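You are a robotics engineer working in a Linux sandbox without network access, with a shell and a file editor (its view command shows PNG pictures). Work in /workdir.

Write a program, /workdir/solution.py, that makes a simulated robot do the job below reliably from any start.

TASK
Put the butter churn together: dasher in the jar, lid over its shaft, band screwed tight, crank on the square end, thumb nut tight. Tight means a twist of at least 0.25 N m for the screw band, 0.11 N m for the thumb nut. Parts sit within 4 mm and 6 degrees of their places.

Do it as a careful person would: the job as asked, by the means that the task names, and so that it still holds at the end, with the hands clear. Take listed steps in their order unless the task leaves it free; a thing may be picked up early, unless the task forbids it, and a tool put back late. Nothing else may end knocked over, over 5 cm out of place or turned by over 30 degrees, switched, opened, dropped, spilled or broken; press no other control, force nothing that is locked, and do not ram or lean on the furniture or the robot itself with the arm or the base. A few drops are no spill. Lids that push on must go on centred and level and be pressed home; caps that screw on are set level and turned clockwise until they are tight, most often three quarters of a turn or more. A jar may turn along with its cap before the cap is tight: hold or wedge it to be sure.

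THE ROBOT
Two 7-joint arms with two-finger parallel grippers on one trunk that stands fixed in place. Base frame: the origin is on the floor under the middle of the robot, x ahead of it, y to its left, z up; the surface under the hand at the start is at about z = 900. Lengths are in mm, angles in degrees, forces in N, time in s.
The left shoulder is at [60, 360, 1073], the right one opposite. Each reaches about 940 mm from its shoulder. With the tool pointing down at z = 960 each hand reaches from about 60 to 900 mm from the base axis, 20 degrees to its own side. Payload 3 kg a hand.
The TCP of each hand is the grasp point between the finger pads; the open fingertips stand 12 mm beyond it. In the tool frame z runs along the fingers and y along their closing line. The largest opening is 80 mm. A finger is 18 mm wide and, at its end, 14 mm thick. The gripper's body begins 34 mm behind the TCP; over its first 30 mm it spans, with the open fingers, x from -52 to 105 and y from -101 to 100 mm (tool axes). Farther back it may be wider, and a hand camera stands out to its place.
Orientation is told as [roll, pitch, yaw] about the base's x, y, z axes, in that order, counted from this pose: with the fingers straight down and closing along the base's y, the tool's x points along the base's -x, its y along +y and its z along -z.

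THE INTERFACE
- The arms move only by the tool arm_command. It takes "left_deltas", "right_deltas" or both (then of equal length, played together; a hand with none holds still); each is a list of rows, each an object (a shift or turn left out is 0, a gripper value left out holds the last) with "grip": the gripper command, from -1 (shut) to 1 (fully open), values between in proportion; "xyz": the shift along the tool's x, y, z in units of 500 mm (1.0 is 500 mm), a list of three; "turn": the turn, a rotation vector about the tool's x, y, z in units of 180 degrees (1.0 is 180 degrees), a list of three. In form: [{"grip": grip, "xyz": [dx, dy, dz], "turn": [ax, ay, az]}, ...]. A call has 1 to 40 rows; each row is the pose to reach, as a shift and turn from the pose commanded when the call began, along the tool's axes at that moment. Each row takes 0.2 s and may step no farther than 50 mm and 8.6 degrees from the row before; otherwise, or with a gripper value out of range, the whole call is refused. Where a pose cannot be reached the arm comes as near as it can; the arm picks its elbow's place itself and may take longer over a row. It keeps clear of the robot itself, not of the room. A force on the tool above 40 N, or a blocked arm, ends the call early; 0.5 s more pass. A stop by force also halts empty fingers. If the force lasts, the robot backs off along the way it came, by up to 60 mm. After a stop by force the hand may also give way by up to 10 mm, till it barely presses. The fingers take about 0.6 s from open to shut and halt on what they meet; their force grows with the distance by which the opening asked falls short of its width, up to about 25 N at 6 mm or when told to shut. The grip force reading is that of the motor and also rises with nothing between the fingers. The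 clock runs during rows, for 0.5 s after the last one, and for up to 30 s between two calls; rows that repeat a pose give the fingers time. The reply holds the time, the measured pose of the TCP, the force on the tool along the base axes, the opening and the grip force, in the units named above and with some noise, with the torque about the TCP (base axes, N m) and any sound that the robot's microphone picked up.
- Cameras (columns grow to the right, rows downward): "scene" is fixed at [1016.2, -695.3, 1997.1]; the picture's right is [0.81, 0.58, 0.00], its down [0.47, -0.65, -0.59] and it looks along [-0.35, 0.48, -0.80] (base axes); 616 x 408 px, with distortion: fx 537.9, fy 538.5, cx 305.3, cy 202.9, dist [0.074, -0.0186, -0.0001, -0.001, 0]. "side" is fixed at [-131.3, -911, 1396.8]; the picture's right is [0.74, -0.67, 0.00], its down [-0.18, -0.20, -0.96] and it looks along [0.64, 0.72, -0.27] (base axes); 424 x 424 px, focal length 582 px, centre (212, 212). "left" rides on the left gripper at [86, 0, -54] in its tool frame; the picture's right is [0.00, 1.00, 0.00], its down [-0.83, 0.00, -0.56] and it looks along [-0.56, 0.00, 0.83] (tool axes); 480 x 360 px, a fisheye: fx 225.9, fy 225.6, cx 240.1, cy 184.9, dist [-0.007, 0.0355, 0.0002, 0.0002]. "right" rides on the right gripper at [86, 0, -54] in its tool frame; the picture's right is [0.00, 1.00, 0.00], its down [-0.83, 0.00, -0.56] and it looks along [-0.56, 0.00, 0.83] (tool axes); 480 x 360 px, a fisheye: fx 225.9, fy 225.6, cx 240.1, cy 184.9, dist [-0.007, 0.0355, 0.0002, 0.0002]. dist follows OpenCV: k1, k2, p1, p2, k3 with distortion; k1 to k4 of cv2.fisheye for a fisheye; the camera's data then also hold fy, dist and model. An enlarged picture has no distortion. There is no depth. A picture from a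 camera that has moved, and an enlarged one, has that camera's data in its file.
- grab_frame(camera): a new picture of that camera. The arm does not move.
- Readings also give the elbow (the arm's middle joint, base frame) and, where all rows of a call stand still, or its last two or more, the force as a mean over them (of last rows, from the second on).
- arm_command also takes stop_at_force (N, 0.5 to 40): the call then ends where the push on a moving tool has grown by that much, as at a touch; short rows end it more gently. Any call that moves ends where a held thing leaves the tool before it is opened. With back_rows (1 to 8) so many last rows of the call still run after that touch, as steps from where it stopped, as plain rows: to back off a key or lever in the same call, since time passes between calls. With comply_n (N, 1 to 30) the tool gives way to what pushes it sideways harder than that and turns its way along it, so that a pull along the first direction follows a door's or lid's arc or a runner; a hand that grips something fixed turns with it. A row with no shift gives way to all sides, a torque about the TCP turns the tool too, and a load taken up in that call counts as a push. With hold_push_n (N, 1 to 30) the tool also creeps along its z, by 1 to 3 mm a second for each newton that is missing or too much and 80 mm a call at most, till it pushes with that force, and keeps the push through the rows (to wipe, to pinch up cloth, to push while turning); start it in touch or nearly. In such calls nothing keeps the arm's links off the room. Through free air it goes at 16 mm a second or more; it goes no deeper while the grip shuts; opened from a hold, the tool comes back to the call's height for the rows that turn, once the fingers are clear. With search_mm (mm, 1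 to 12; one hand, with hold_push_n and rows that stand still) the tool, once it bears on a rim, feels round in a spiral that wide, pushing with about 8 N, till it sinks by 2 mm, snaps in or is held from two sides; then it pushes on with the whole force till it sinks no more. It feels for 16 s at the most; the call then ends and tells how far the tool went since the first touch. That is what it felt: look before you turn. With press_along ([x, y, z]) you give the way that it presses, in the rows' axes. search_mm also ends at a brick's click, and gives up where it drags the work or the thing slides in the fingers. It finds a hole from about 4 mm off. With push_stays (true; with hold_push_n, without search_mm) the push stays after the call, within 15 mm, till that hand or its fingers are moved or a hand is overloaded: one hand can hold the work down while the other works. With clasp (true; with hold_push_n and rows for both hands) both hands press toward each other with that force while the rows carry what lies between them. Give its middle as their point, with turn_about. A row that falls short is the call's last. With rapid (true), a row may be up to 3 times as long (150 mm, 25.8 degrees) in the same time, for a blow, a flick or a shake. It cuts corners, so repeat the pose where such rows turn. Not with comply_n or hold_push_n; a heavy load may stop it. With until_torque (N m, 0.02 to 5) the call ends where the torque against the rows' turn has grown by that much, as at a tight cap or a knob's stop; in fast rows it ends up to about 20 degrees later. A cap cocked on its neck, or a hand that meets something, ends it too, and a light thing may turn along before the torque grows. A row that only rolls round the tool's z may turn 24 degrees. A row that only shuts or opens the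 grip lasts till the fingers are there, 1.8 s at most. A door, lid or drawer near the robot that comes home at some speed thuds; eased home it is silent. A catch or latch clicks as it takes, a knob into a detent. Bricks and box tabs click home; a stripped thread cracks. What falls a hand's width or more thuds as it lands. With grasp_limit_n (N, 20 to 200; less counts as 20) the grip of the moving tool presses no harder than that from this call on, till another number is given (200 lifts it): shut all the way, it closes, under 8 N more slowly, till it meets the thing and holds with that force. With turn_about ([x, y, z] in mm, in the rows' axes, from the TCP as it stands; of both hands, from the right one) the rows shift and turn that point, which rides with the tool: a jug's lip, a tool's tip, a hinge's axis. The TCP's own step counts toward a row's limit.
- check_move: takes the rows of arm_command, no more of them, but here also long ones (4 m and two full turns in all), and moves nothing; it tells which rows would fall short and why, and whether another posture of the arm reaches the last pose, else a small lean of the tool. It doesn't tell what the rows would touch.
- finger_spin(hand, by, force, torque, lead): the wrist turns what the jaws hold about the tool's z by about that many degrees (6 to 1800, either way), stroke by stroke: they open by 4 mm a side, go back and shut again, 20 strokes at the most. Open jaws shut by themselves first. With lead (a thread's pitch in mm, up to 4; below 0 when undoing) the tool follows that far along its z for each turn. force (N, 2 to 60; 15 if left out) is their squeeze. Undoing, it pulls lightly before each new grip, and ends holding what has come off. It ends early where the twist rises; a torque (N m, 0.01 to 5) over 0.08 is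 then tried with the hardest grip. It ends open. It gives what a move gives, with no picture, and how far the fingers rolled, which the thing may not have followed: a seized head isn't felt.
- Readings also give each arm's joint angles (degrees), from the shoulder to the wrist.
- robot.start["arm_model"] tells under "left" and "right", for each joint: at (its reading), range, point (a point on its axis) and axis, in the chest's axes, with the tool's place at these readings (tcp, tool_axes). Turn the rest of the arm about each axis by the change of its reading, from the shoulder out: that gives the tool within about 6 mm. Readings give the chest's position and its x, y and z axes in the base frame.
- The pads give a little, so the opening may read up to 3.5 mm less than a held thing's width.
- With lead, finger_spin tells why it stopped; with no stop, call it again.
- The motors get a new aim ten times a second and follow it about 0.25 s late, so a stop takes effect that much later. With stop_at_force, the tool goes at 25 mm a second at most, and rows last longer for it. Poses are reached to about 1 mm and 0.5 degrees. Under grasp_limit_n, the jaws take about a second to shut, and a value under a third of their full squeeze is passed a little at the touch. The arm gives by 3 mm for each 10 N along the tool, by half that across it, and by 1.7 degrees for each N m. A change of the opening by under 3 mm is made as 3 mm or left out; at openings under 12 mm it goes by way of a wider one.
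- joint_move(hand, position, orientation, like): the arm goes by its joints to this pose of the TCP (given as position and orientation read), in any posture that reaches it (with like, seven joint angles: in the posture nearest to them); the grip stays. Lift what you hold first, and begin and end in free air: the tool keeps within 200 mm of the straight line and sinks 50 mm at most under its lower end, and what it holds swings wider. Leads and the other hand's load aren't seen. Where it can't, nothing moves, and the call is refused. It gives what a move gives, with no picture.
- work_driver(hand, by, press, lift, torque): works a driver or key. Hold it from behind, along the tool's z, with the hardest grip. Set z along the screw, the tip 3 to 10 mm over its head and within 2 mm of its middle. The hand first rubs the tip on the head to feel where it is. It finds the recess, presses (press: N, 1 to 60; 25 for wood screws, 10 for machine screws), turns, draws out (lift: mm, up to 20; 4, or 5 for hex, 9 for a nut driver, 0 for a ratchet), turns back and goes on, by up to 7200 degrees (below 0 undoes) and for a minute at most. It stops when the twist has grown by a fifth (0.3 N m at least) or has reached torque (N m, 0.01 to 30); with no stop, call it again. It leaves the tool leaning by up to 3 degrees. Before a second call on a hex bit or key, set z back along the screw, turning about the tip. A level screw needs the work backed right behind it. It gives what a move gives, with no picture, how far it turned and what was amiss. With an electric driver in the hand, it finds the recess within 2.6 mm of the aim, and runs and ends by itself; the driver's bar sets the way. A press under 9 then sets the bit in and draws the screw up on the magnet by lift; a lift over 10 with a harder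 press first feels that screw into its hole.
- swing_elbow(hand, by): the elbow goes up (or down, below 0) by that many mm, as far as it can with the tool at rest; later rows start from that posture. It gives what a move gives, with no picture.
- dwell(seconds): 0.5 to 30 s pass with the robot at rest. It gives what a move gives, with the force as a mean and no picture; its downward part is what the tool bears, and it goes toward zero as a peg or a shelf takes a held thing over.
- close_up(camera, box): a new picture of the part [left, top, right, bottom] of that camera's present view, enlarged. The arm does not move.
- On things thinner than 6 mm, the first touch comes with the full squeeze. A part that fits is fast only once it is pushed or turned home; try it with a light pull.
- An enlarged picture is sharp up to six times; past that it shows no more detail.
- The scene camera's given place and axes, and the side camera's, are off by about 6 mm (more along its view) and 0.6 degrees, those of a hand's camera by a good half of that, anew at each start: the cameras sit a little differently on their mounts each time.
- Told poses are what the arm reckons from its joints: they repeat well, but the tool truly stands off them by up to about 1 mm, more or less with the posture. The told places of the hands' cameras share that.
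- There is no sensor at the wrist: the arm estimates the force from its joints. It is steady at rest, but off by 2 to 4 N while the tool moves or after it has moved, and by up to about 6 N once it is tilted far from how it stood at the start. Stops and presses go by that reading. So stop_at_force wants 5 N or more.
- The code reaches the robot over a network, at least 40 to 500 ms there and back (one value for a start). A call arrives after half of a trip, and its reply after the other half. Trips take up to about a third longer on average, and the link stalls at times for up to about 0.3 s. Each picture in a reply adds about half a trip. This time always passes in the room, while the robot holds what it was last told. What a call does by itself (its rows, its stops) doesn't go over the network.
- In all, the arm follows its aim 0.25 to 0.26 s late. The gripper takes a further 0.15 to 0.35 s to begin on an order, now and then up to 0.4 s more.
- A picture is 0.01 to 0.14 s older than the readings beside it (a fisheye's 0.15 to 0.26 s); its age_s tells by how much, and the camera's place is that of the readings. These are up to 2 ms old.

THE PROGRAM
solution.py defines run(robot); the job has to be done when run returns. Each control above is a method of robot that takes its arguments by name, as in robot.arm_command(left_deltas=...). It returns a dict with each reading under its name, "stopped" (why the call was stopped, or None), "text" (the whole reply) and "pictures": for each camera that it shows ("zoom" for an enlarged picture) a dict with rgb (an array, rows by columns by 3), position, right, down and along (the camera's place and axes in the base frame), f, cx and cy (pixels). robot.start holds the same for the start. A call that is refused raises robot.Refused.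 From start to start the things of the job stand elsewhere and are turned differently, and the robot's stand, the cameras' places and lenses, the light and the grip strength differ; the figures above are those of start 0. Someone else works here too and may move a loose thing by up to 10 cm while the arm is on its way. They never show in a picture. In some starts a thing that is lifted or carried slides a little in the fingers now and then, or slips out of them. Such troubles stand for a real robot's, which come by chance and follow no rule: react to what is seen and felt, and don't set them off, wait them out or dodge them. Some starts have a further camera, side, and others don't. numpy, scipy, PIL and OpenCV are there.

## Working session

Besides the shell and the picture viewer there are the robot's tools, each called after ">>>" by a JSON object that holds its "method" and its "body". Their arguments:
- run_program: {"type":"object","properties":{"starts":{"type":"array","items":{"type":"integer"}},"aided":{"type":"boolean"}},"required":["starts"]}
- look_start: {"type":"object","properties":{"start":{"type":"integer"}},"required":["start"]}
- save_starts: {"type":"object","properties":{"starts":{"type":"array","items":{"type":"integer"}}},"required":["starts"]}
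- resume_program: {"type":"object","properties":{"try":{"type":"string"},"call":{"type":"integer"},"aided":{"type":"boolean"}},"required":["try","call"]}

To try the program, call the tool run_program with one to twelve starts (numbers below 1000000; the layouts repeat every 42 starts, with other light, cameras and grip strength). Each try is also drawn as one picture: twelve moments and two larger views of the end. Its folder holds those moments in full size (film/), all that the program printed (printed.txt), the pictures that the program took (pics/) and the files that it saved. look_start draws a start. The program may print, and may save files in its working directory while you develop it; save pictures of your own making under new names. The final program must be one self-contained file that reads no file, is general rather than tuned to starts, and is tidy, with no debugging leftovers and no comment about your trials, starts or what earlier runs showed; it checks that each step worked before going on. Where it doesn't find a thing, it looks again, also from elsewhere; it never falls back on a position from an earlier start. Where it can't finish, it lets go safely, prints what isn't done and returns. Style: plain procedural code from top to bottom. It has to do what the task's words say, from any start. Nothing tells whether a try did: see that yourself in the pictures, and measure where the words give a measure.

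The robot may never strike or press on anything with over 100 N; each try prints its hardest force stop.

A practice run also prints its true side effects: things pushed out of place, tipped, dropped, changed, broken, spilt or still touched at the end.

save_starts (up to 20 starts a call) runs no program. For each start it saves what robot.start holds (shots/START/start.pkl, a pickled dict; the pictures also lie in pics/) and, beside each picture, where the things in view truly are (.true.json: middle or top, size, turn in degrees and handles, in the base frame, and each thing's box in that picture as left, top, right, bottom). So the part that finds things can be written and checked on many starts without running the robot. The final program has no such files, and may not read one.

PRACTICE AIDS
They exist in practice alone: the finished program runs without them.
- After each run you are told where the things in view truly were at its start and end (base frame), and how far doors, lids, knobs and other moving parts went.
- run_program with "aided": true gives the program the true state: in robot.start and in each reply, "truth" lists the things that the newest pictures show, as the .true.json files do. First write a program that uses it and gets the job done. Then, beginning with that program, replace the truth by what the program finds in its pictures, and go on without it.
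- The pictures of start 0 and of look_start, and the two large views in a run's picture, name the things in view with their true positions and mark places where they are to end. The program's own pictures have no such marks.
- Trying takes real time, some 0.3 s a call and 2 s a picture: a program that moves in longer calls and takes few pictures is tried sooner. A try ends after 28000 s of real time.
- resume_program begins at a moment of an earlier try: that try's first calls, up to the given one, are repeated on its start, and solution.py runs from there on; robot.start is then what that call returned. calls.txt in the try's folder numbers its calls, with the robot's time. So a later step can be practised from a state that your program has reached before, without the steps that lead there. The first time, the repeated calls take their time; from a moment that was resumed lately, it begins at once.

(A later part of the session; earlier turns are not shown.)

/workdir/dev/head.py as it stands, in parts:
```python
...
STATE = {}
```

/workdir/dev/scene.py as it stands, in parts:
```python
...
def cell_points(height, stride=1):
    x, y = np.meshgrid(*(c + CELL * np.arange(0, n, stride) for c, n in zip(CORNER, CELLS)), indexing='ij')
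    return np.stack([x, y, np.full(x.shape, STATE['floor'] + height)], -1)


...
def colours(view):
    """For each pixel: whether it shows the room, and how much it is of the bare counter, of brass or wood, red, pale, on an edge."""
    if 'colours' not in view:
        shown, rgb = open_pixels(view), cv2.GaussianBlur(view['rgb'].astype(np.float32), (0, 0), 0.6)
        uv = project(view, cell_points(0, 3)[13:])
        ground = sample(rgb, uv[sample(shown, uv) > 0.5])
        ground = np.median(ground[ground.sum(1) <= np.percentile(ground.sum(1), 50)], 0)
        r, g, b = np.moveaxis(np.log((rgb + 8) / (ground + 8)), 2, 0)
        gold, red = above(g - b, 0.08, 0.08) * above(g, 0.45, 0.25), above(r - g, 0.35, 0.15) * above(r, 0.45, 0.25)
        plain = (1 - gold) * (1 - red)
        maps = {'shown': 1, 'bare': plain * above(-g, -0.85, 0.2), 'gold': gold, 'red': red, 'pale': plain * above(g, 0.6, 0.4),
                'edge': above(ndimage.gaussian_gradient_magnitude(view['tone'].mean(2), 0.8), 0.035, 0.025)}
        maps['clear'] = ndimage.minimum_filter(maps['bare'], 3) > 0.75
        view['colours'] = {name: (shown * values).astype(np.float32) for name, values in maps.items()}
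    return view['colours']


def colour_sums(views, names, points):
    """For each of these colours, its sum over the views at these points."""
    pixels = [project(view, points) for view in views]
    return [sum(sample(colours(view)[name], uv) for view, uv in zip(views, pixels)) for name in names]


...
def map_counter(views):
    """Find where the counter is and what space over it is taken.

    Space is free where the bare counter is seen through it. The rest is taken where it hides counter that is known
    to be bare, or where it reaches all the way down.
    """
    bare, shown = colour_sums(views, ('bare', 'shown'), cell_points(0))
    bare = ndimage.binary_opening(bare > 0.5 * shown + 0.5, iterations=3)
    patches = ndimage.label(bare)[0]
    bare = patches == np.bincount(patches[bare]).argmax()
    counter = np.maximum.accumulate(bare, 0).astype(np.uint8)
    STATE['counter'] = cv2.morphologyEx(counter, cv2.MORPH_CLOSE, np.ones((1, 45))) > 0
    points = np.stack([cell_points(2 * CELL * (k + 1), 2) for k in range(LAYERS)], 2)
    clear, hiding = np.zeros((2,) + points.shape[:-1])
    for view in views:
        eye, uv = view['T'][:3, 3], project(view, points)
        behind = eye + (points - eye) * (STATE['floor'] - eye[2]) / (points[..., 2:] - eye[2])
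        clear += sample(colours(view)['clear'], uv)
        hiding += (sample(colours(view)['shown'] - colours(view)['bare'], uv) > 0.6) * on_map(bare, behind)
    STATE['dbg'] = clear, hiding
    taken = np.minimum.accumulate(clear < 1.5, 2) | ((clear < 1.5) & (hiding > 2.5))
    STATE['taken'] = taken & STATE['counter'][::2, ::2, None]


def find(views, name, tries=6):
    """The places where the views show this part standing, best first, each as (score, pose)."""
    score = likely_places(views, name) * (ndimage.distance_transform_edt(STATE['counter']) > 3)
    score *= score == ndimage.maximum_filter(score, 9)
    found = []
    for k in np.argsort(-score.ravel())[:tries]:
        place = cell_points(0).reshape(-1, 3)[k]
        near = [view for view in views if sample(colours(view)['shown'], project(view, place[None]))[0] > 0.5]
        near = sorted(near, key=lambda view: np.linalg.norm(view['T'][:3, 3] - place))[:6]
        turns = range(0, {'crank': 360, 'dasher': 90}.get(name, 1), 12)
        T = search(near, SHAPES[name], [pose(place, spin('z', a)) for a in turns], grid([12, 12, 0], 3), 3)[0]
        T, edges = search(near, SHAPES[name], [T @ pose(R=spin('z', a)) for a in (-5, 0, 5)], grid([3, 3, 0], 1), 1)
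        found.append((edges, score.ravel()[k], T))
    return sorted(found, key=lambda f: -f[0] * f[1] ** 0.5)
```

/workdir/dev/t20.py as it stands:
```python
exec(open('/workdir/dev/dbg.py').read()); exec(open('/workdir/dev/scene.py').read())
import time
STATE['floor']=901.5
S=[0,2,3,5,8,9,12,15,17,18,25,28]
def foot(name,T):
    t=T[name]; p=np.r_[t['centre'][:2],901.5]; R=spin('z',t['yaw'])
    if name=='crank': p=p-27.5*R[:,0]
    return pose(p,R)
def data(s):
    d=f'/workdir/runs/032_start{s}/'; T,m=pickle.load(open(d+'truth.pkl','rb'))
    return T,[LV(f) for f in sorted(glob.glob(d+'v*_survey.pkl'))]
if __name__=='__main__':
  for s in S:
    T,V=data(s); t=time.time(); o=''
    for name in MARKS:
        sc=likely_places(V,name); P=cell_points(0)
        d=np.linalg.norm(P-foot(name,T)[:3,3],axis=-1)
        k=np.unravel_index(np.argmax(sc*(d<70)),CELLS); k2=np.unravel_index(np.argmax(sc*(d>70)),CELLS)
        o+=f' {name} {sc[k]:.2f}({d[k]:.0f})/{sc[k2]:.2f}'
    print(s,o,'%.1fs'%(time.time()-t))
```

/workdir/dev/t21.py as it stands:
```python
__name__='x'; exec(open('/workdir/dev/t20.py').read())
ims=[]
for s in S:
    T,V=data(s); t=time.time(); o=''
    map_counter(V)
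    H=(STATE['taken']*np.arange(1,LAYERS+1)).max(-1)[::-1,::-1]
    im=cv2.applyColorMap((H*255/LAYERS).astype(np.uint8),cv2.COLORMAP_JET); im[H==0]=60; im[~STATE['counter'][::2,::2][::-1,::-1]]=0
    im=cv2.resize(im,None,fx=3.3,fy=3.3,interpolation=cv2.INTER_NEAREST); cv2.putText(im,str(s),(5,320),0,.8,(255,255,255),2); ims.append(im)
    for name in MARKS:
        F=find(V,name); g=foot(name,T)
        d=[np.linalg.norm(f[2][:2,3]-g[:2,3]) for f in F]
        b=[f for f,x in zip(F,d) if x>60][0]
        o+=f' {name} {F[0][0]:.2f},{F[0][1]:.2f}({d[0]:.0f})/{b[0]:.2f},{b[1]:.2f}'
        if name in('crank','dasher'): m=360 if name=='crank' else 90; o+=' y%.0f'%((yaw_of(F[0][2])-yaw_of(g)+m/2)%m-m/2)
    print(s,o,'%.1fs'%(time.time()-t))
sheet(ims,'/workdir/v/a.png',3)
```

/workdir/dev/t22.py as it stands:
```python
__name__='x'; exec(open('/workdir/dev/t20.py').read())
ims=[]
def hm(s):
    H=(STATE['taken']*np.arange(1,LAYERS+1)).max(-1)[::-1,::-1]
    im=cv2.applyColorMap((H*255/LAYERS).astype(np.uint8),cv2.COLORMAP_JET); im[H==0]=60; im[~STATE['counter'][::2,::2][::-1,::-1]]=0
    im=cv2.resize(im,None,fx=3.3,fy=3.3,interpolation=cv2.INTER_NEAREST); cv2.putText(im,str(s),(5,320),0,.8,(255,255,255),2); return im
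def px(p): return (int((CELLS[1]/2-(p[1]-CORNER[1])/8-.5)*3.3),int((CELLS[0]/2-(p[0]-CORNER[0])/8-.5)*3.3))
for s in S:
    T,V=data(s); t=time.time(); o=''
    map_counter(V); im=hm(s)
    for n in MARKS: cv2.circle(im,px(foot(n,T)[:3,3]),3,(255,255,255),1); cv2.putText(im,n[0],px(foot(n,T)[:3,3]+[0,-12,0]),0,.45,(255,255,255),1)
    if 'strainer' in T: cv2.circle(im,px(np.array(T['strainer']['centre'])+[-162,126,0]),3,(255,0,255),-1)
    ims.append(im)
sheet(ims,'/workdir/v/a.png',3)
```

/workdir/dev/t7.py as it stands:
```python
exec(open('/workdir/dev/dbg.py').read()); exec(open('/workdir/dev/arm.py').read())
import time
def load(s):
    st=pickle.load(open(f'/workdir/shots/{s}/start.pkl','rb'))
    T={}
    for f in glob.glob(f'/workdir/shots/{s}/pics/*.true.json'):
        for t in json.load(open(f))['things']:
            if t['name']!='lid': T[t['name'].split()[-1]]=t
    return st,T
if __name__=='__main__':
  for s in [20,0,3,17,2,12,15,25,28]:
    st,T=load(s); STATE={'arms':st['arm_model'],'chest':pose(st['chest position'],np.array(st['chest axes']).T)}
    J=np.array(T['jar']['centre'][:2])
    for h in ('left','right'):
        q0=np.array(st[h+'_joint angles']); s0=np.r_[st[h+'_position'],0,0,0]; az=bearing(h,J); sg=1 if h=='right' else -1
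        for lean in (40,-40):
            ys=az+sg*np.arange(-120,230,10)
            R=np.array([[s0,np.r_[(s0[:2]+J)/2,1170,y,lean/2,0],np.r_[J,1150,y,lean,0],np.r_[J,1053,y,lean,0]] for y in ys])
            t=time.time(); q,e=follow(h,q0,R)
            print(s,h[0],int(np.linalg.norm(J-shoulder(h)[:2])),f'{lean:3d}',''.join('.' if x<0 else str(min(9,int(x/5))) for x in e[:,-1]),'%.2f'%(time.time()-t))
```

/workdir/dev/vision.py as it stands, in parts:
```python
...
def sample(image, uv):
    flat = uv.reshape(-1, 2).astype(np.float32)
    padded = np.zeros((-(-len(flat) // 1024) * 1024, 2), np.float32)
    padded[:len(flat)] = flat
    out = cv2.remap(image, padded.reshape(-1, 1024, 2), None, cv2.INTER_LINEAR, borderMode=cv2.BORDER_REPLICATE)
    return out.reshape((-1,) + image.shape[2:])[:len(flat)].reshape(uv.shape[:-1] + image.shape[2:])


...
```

View /workdir/v/a.png

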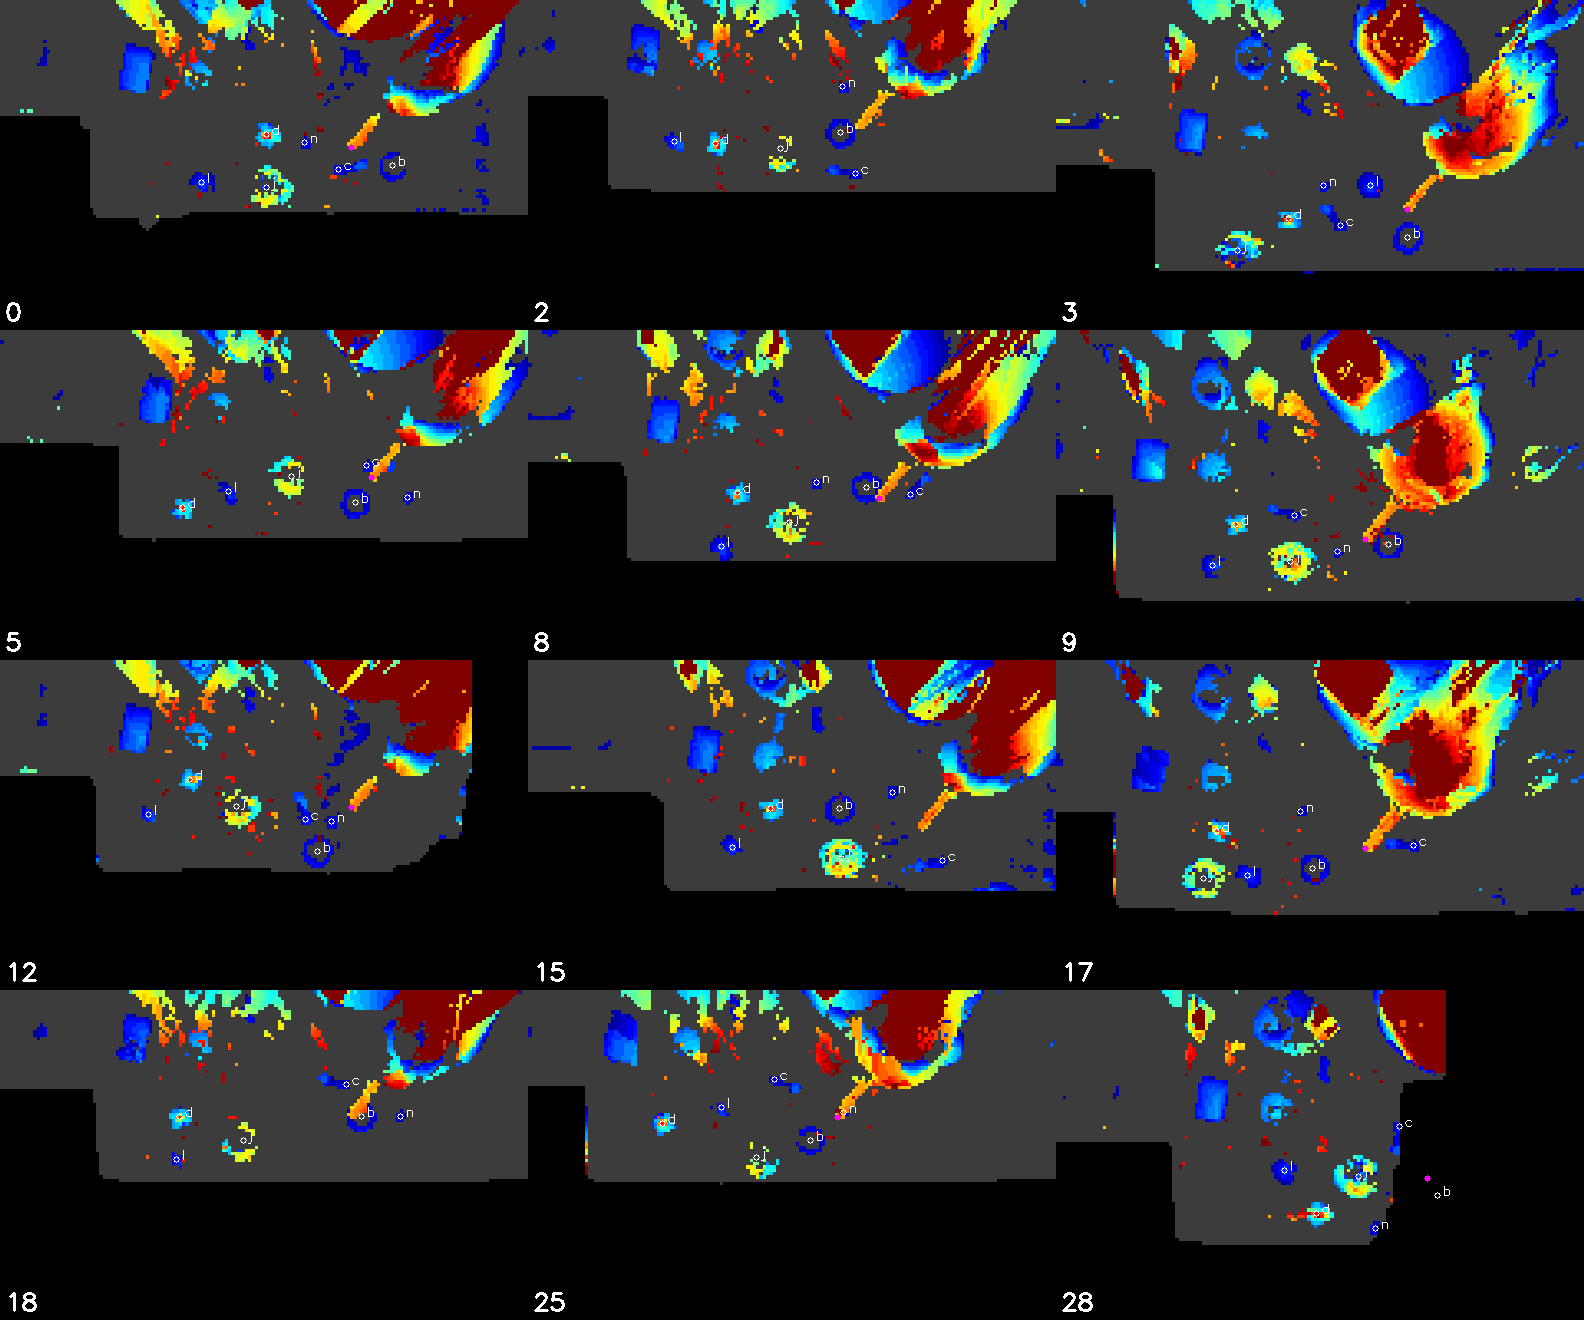

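```bash
cd /workdir/dev; python3 - <<'E'
s=open('scene.py').read()
old=s[s.index("    bare, shown = colour_sums(views, ('bare', 'shown'), cell_points(0))"):s.index("    points = np.stack([cell_points(2")]
new='''    bare, gold, red, shown = colour_sums(views, ('bare', 'gold', 'red', 'shown'), cell_points(0))
    patches = ndimage.label(ndimage.binary_opening(gold + red < 0.3 * shown - 0.4, iterations=4))[0]
    counter = np.maximum.accumulate(patches == np.bincount(patches[patches > 0]).argmax(), 0)
    STATE['counter'] = cv2.morphologyEx(counter.astype(np.uint8), cv2.MORPH_CLOSE, np.ones((1, 45))) > 0
    bare = (bare > 0.5 * shown + 0.5) & STATE['counter']
'''
s=s.replace(old,new)
old=s[s.index("    STATE['dbg']"):s.index("def find")]
new='''    unseen = (clear < 1.5) & STATE['counter'][::2, ::2, None]
    lumps = ndimage.label(np.minimum.accumulate(unseen, 2) | (unseen & (hiding > 2.5)), np.ones((3, 3, 3)))[0]
    STATE['taken'] = ndimage.binary_dilation((lumps > 0) & (np.bincount(lumps.ravel())[lumps] > 12), iterations=2, mask=unseen)


'''
s=s.replace(old,new)
open('scene.py','w').write(s)
E
python3 t22.py; cp /workdir/v/a.png /workdir/v/b.png; python3 t21.py | cut -c1-250
```

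```text
0  jar 0.39,0.19(1)/0.25,0.26 dasher 0.57,0.21(1)/0.29,0.13 y2 lid 0.83,0.49(1)/0.20,0.21 band 0.84,0.45(0)/0.10,0.25 crank 0.71,0.64(1)/0.26,0.40 y-1 nut 0.56,0.30(2)/0.33,0.39 8.6s
2  jar 0.39,0.29(1)/0.24,0.25 dasher 0.58,0.22(2)/0.15,0.05 y-1 lid 0.77,0.39(3)/0.18,0.11 band 0.84,0.32(2)/0.09,0.28 crank 0.64,0.64(2)/0.26,0.42 y-1 nut 0.48,0.53(2)/0.30,0.41 8.4s
3  jar 0.47,0.11(1)/0.22,0.13 dasher 0.57,0.20(1)/0.20,0.19 y0 lid 0.72,0.56(0)/0.25,0.14 band 0.86,0.49(0)/0.10,0.22 crank 0.68,0.70(2)/0.31,0.43 y-2 nut 0.65,0.68(1)/0.24,0.37 8.3s
5  jar 0.38,0.22(1)/0.35,0.16 dasher 0.59,0.21(0)/0.30,0.27 y-1 lid 0.78,0.47(1)/0.21,0.14 band 0.85,0.42(1)/0.15,0.17 crank 0.60,0.60(1)/0.33,0.51 y1 nut 0.62,0.65(0)/0.38,0.36 7.9s
8  jar 0.45,0.22(1)/0.26,0.18 dasher 0.61,0.19(2)/0.34,0.16 y-2 lid 0.81,0.40(2)/0.23,0.13 band 0.76,0.40(1)/0.10,0.25 crank 0.64,0.72(2)/0.32,0.34 y-0 nut 0.59,0.55(1)/0.30,0.34 7.9s
9  jar 0.42,0.23(1)/0.27,0.23 dasher 0.58,0.28(2)/0.21,0.16 y-0 lid 0.82,0.45(2)/0.20,0.13 band 0.81,0.56(1)/0.11,0.25 crank 0.62,0.54(1)/0.32,0.44 y1 nut 0.65,0.49(1)/0.28,0.35 7.9s
12  jar 0.44,0.25(0)/0.29,0.18 dasher 0.63,0.21(1)/0.29,0.23 y-1 lid 0.80,0.27(1)/0.16,0.16 band 0.87,0.35(0)/0.10,0.21 crank 0.68,0.58(2)/0.29,0.55 y-2 nut 0.64,0.33(1)/0.31,0.41 7.7s
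15  jar 0.38,0.22(1)/0.15,0.13 dasher 0.61,0.32(1)/0.25,0.18 y0 lid 0.80,0.49(0)/0.21,0.14 band 0.80,0.34(0)/0.11,0.16 crank 0.69,0.63(1)/0.34,0.34 y1 nut 0.64,0.42(1)/0.33,0.33 8.0s
17  jar 0.43,0.22(1)/0.28,0.21 dasher 0.54,0.34(2)/0.23,0.14 y-2 lid 0.76,0.52(2)/0.15,0.16 band 0.83,0.48(2)/0.11,0.26 crank 0.68,0.61(2)/0.27,0.35 y1 nut 0.65,0.59(4)/0.42,0.38 7.9s
18  jar 0.44,0.29(2)/0.20,0.21 dasher 0.56,0.27(0)/0.11,0.03 y0 lid 0.72,0.33(2)/0.14,0.07 band 0.77,0.49(2)/0.10,0.23 crank 0.59,0.55(2)/0.25,0.29 y1 nut 0.67,0.69(2)/0.34,0.41 8.1s
25  jar 0.49,0.22(0)/0.23,0.22 dasher 0.62,0.34(2)/0.12,0.03 y2 lid 0.77,0.39(1)/0.14,0.03 band 0.82,0.40(1)/0.18,0.19 crank 0.64,0.51(0)/0.28,0.34 y2 nut 0.48,0.61(1)/0.32,0.35 8.2s
28  jar 0.39,0.19(1)/0.24,0.09 dasher 0.60,0.29(0)/0.23,0.19 y0 lid 0.78,0.49(0)/0.19,0.16 band 0.85,0.50(0)/0.14,0.18 crank 0.63,0.35(0)/0.29,0.21 y-1 nut 0.64,0.37(1)/0.29,0.33 8.7s
```

View /workdir/v/b.png

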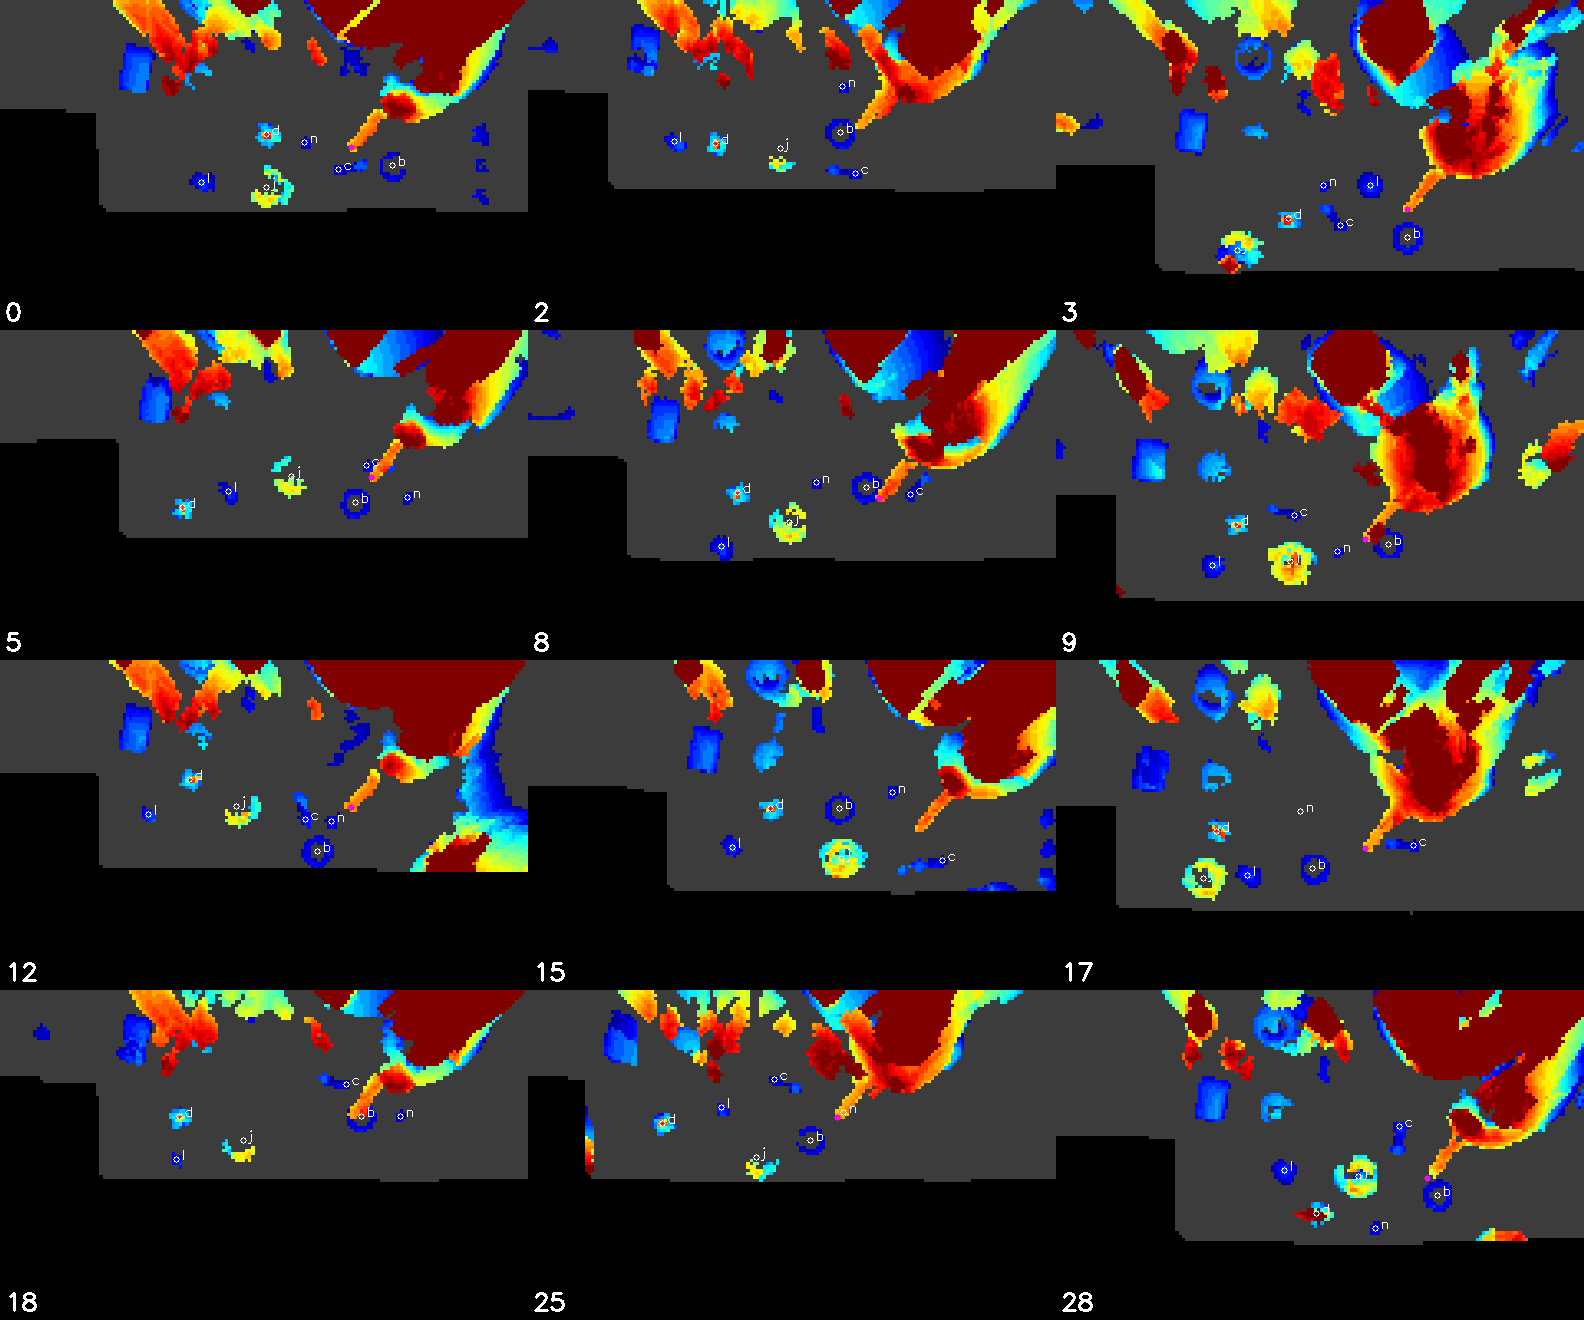

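```bash
cd /workdir/dev; sed -i 's/unseen = (clear < 1.5)/unseen = (clear < 0.7)/; s/above(-g, -0.85, 0.2)/above(-g, -0.85, 0.2)/' scene.py; python3 t22.py
```

```text
(no output)
```

View /workdir/v/a.png

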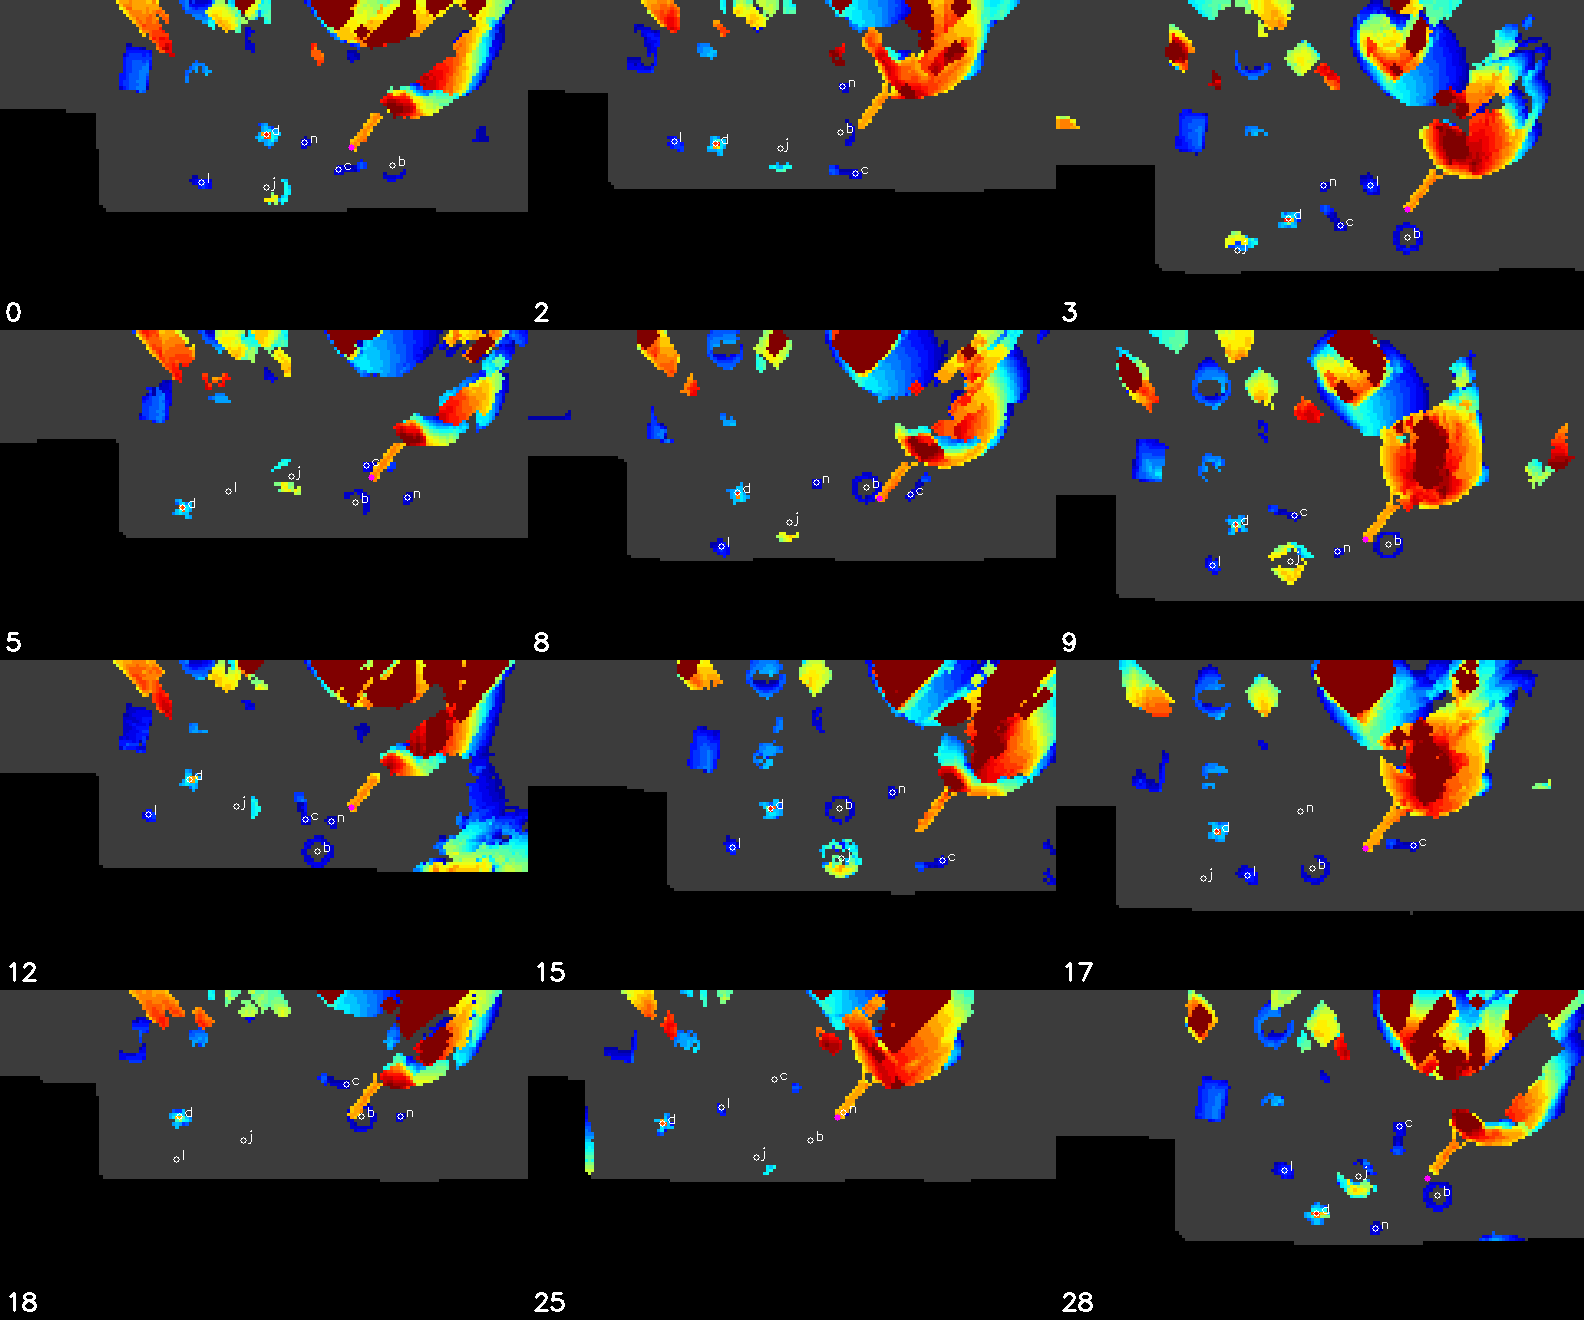

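```bash
cd /workdir/dev; python3 - <<'E'
s=open('scene.py').read()
s=s.replace("clear, hiding = np.zeros((2,) + points.shape[:-1])","clear, hiding, shown = np.zeros((3,) + points.shape[:-1])")
s=s.replace("        hiding += (","        shown += sample(colours(view)['shown'], uv)\n        hiding += (")
s=s.replace("unseen = (clear < 0.7)","unseen = (clear < 0.3 + 0.12 * shown)")
s=s.replace("(unseen & (hiding > 2.5))","(unseen & ((hiding > 2.5) | (shown > 7.5)))")
open('scene.py','w').write(s)
E
python3 t22.py
```

```text
(no output)
```

View /workdir/v/a.png

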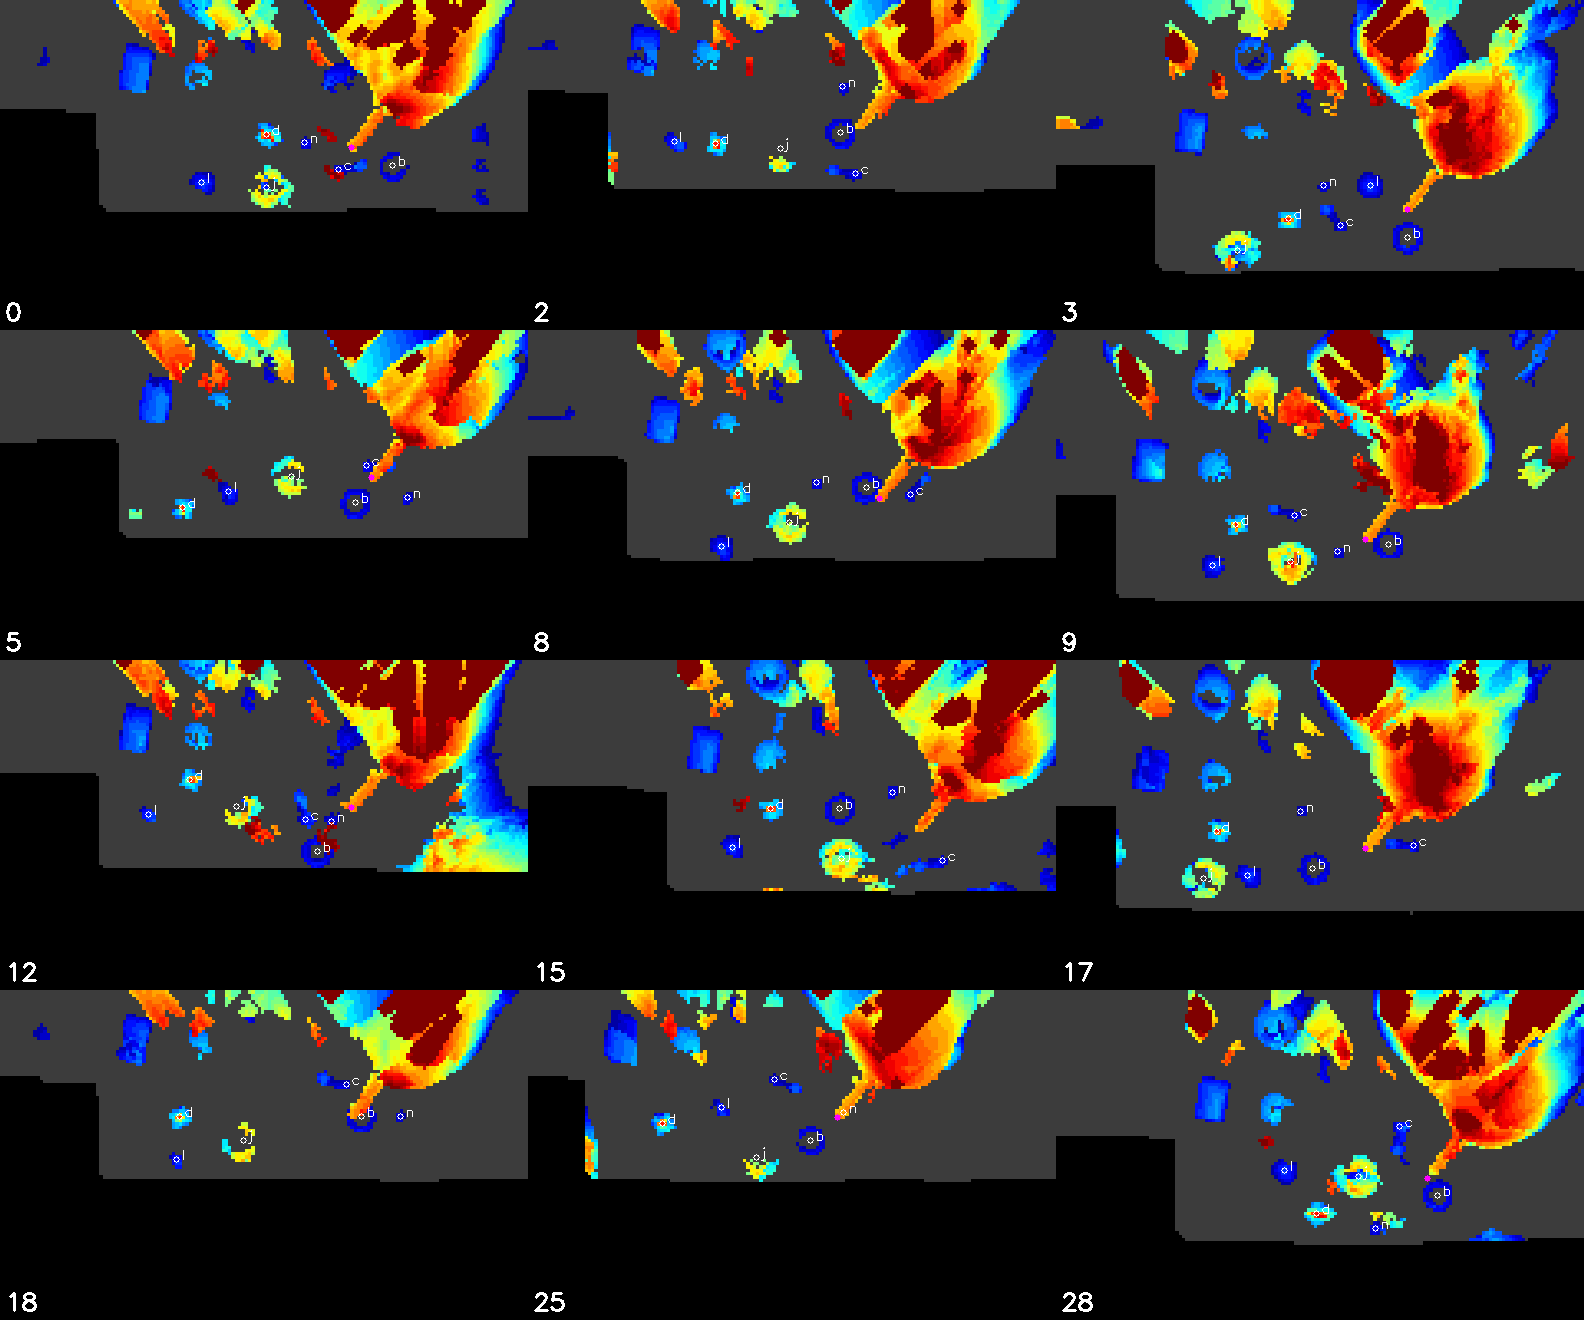

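```bash
cd /workdir/dev; python3 - <<'E'
s=open('scene.py').read()
old=s[s.index("    unseen = (clear <"):s.index("def find")]
new='''    unseen = (clear < 0.7) & STATE['counter'][::2, ::2, None]
    lumps = ndimage.label(np.minimum.accumulate(unseen, 2) | (unseen & (hiding > 2.5)), np.ones((3, 3, 3)))[0]
    sure = (lumps > 0) & (np.bincount(lumps.ravel())[lumps] > 15)
    STATE['taken'] = ndimage.binary_dilation(sure, iterations=14, mask=(clear < 0.3 + 0.12 * shown) & ((shown > 7.5) | (hiding > 2.5)))


'''
s=s.replace(old,new)
open('scene.py','w').write(s)
E
python3 t22.py
```

```text
(no output)
```

View /workdir/v/a.png

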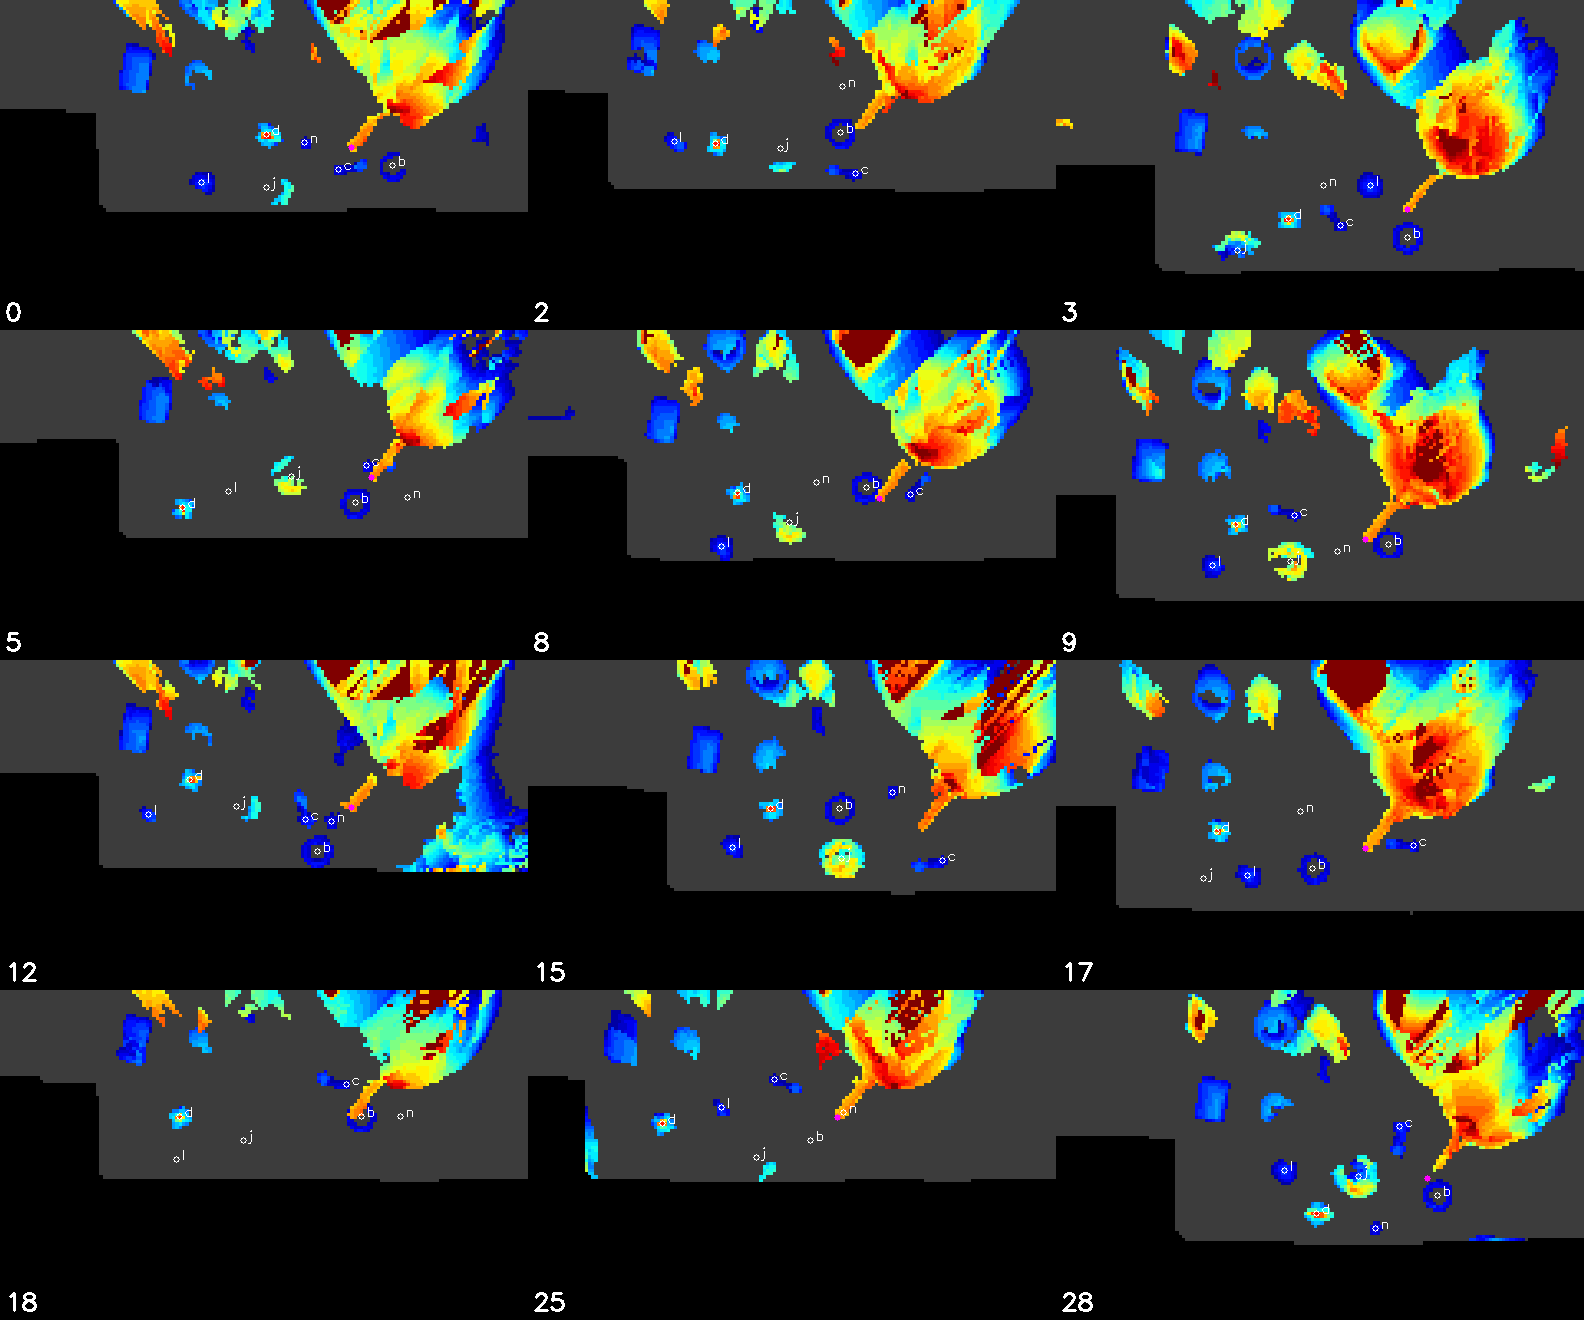

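```bash
cd /workdir/dev; python3 - <<'E'
__name__='x'
exec(open('t7.py').read())
st,T=load(0)
a=st['arm_model']['right']
for k in a: print(k,np.array(a[k]).round(2).tolist())
print(st['right_elbow'])
for s in (0,3,7,11,20,25): 
    st,T=load(s); print(s,st['left_position'],st['right_position'],st['left_joint angles'],st['right_joint angles'],st['chest position'])
E
tail -5 /workdir/runs/016_start20/printed.txt; ls /workdir/runs/016_start20 | head -20
```

```text
at [5.09, -0.2, 2.16, 101.32, 0.0, 78.92, 7.31]
range [[-164.0, 164.0], [-99.0, 99.0], [-164.0, 164.0], [6.0, 174.0], [-164.0, 164.0], [-33.0, 179.0], [-209.0, 119.0]]
point [[60.0, -360.0, 0.0], [60.0, -360.0, 0.0], [58.9, -360.1, 316.0], [140.8, -349.7, 316.3], [530.3, -300.2, 323.1], [530.3, -300.2, 323.1], [617.6, -289.1, 216.1]]
axis [[0.0, 0.0, 1.0], [-0.09, 1.0, 0.0], [-0.0, -0.0, 1.0], [-0.13, 0.99, -0.0], [0.97, 0.12, -0.19], [-0.13, 0.99, -0.0], [-0.0, -0.0, -1.0]]
twist [-0.15 -0.1   0.46] [ 0.9  1.  21.7] -104.0
grip t 359.9 [537.0, 20.7, 1058.0] [159.9 -42.   -0.1] F [1.4, 4.3, 1.1] M [0.08, 0.29, -0.07] w 67.5 42.8 
turn t 364.5 [538.2, 24.4, 1051.8] [120.3 -42.4  -0.7] F [-0.6, 2.4, 27.7] M [0.04, 0.26, 0.6] w 67.5 42.9 
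   truth jar[540, 23, 975]y-179t0 band[540, 23, 1046]y77t0
twist [-0.14  0.2   0.33] [ 0.4  0.6 26.3] -104.0
calls.txt
film
film.png
pics
printed.txt
solution.pyTraceback (most recent call last):
  File "<stdin>", line 5, in <module>
numpy._core._exceptions._UFuncOutputCastingError: Cannot cast ufunc 'multiply' output from dtype('float64') to dtype('bool') with casting rule 'same_kind'
```

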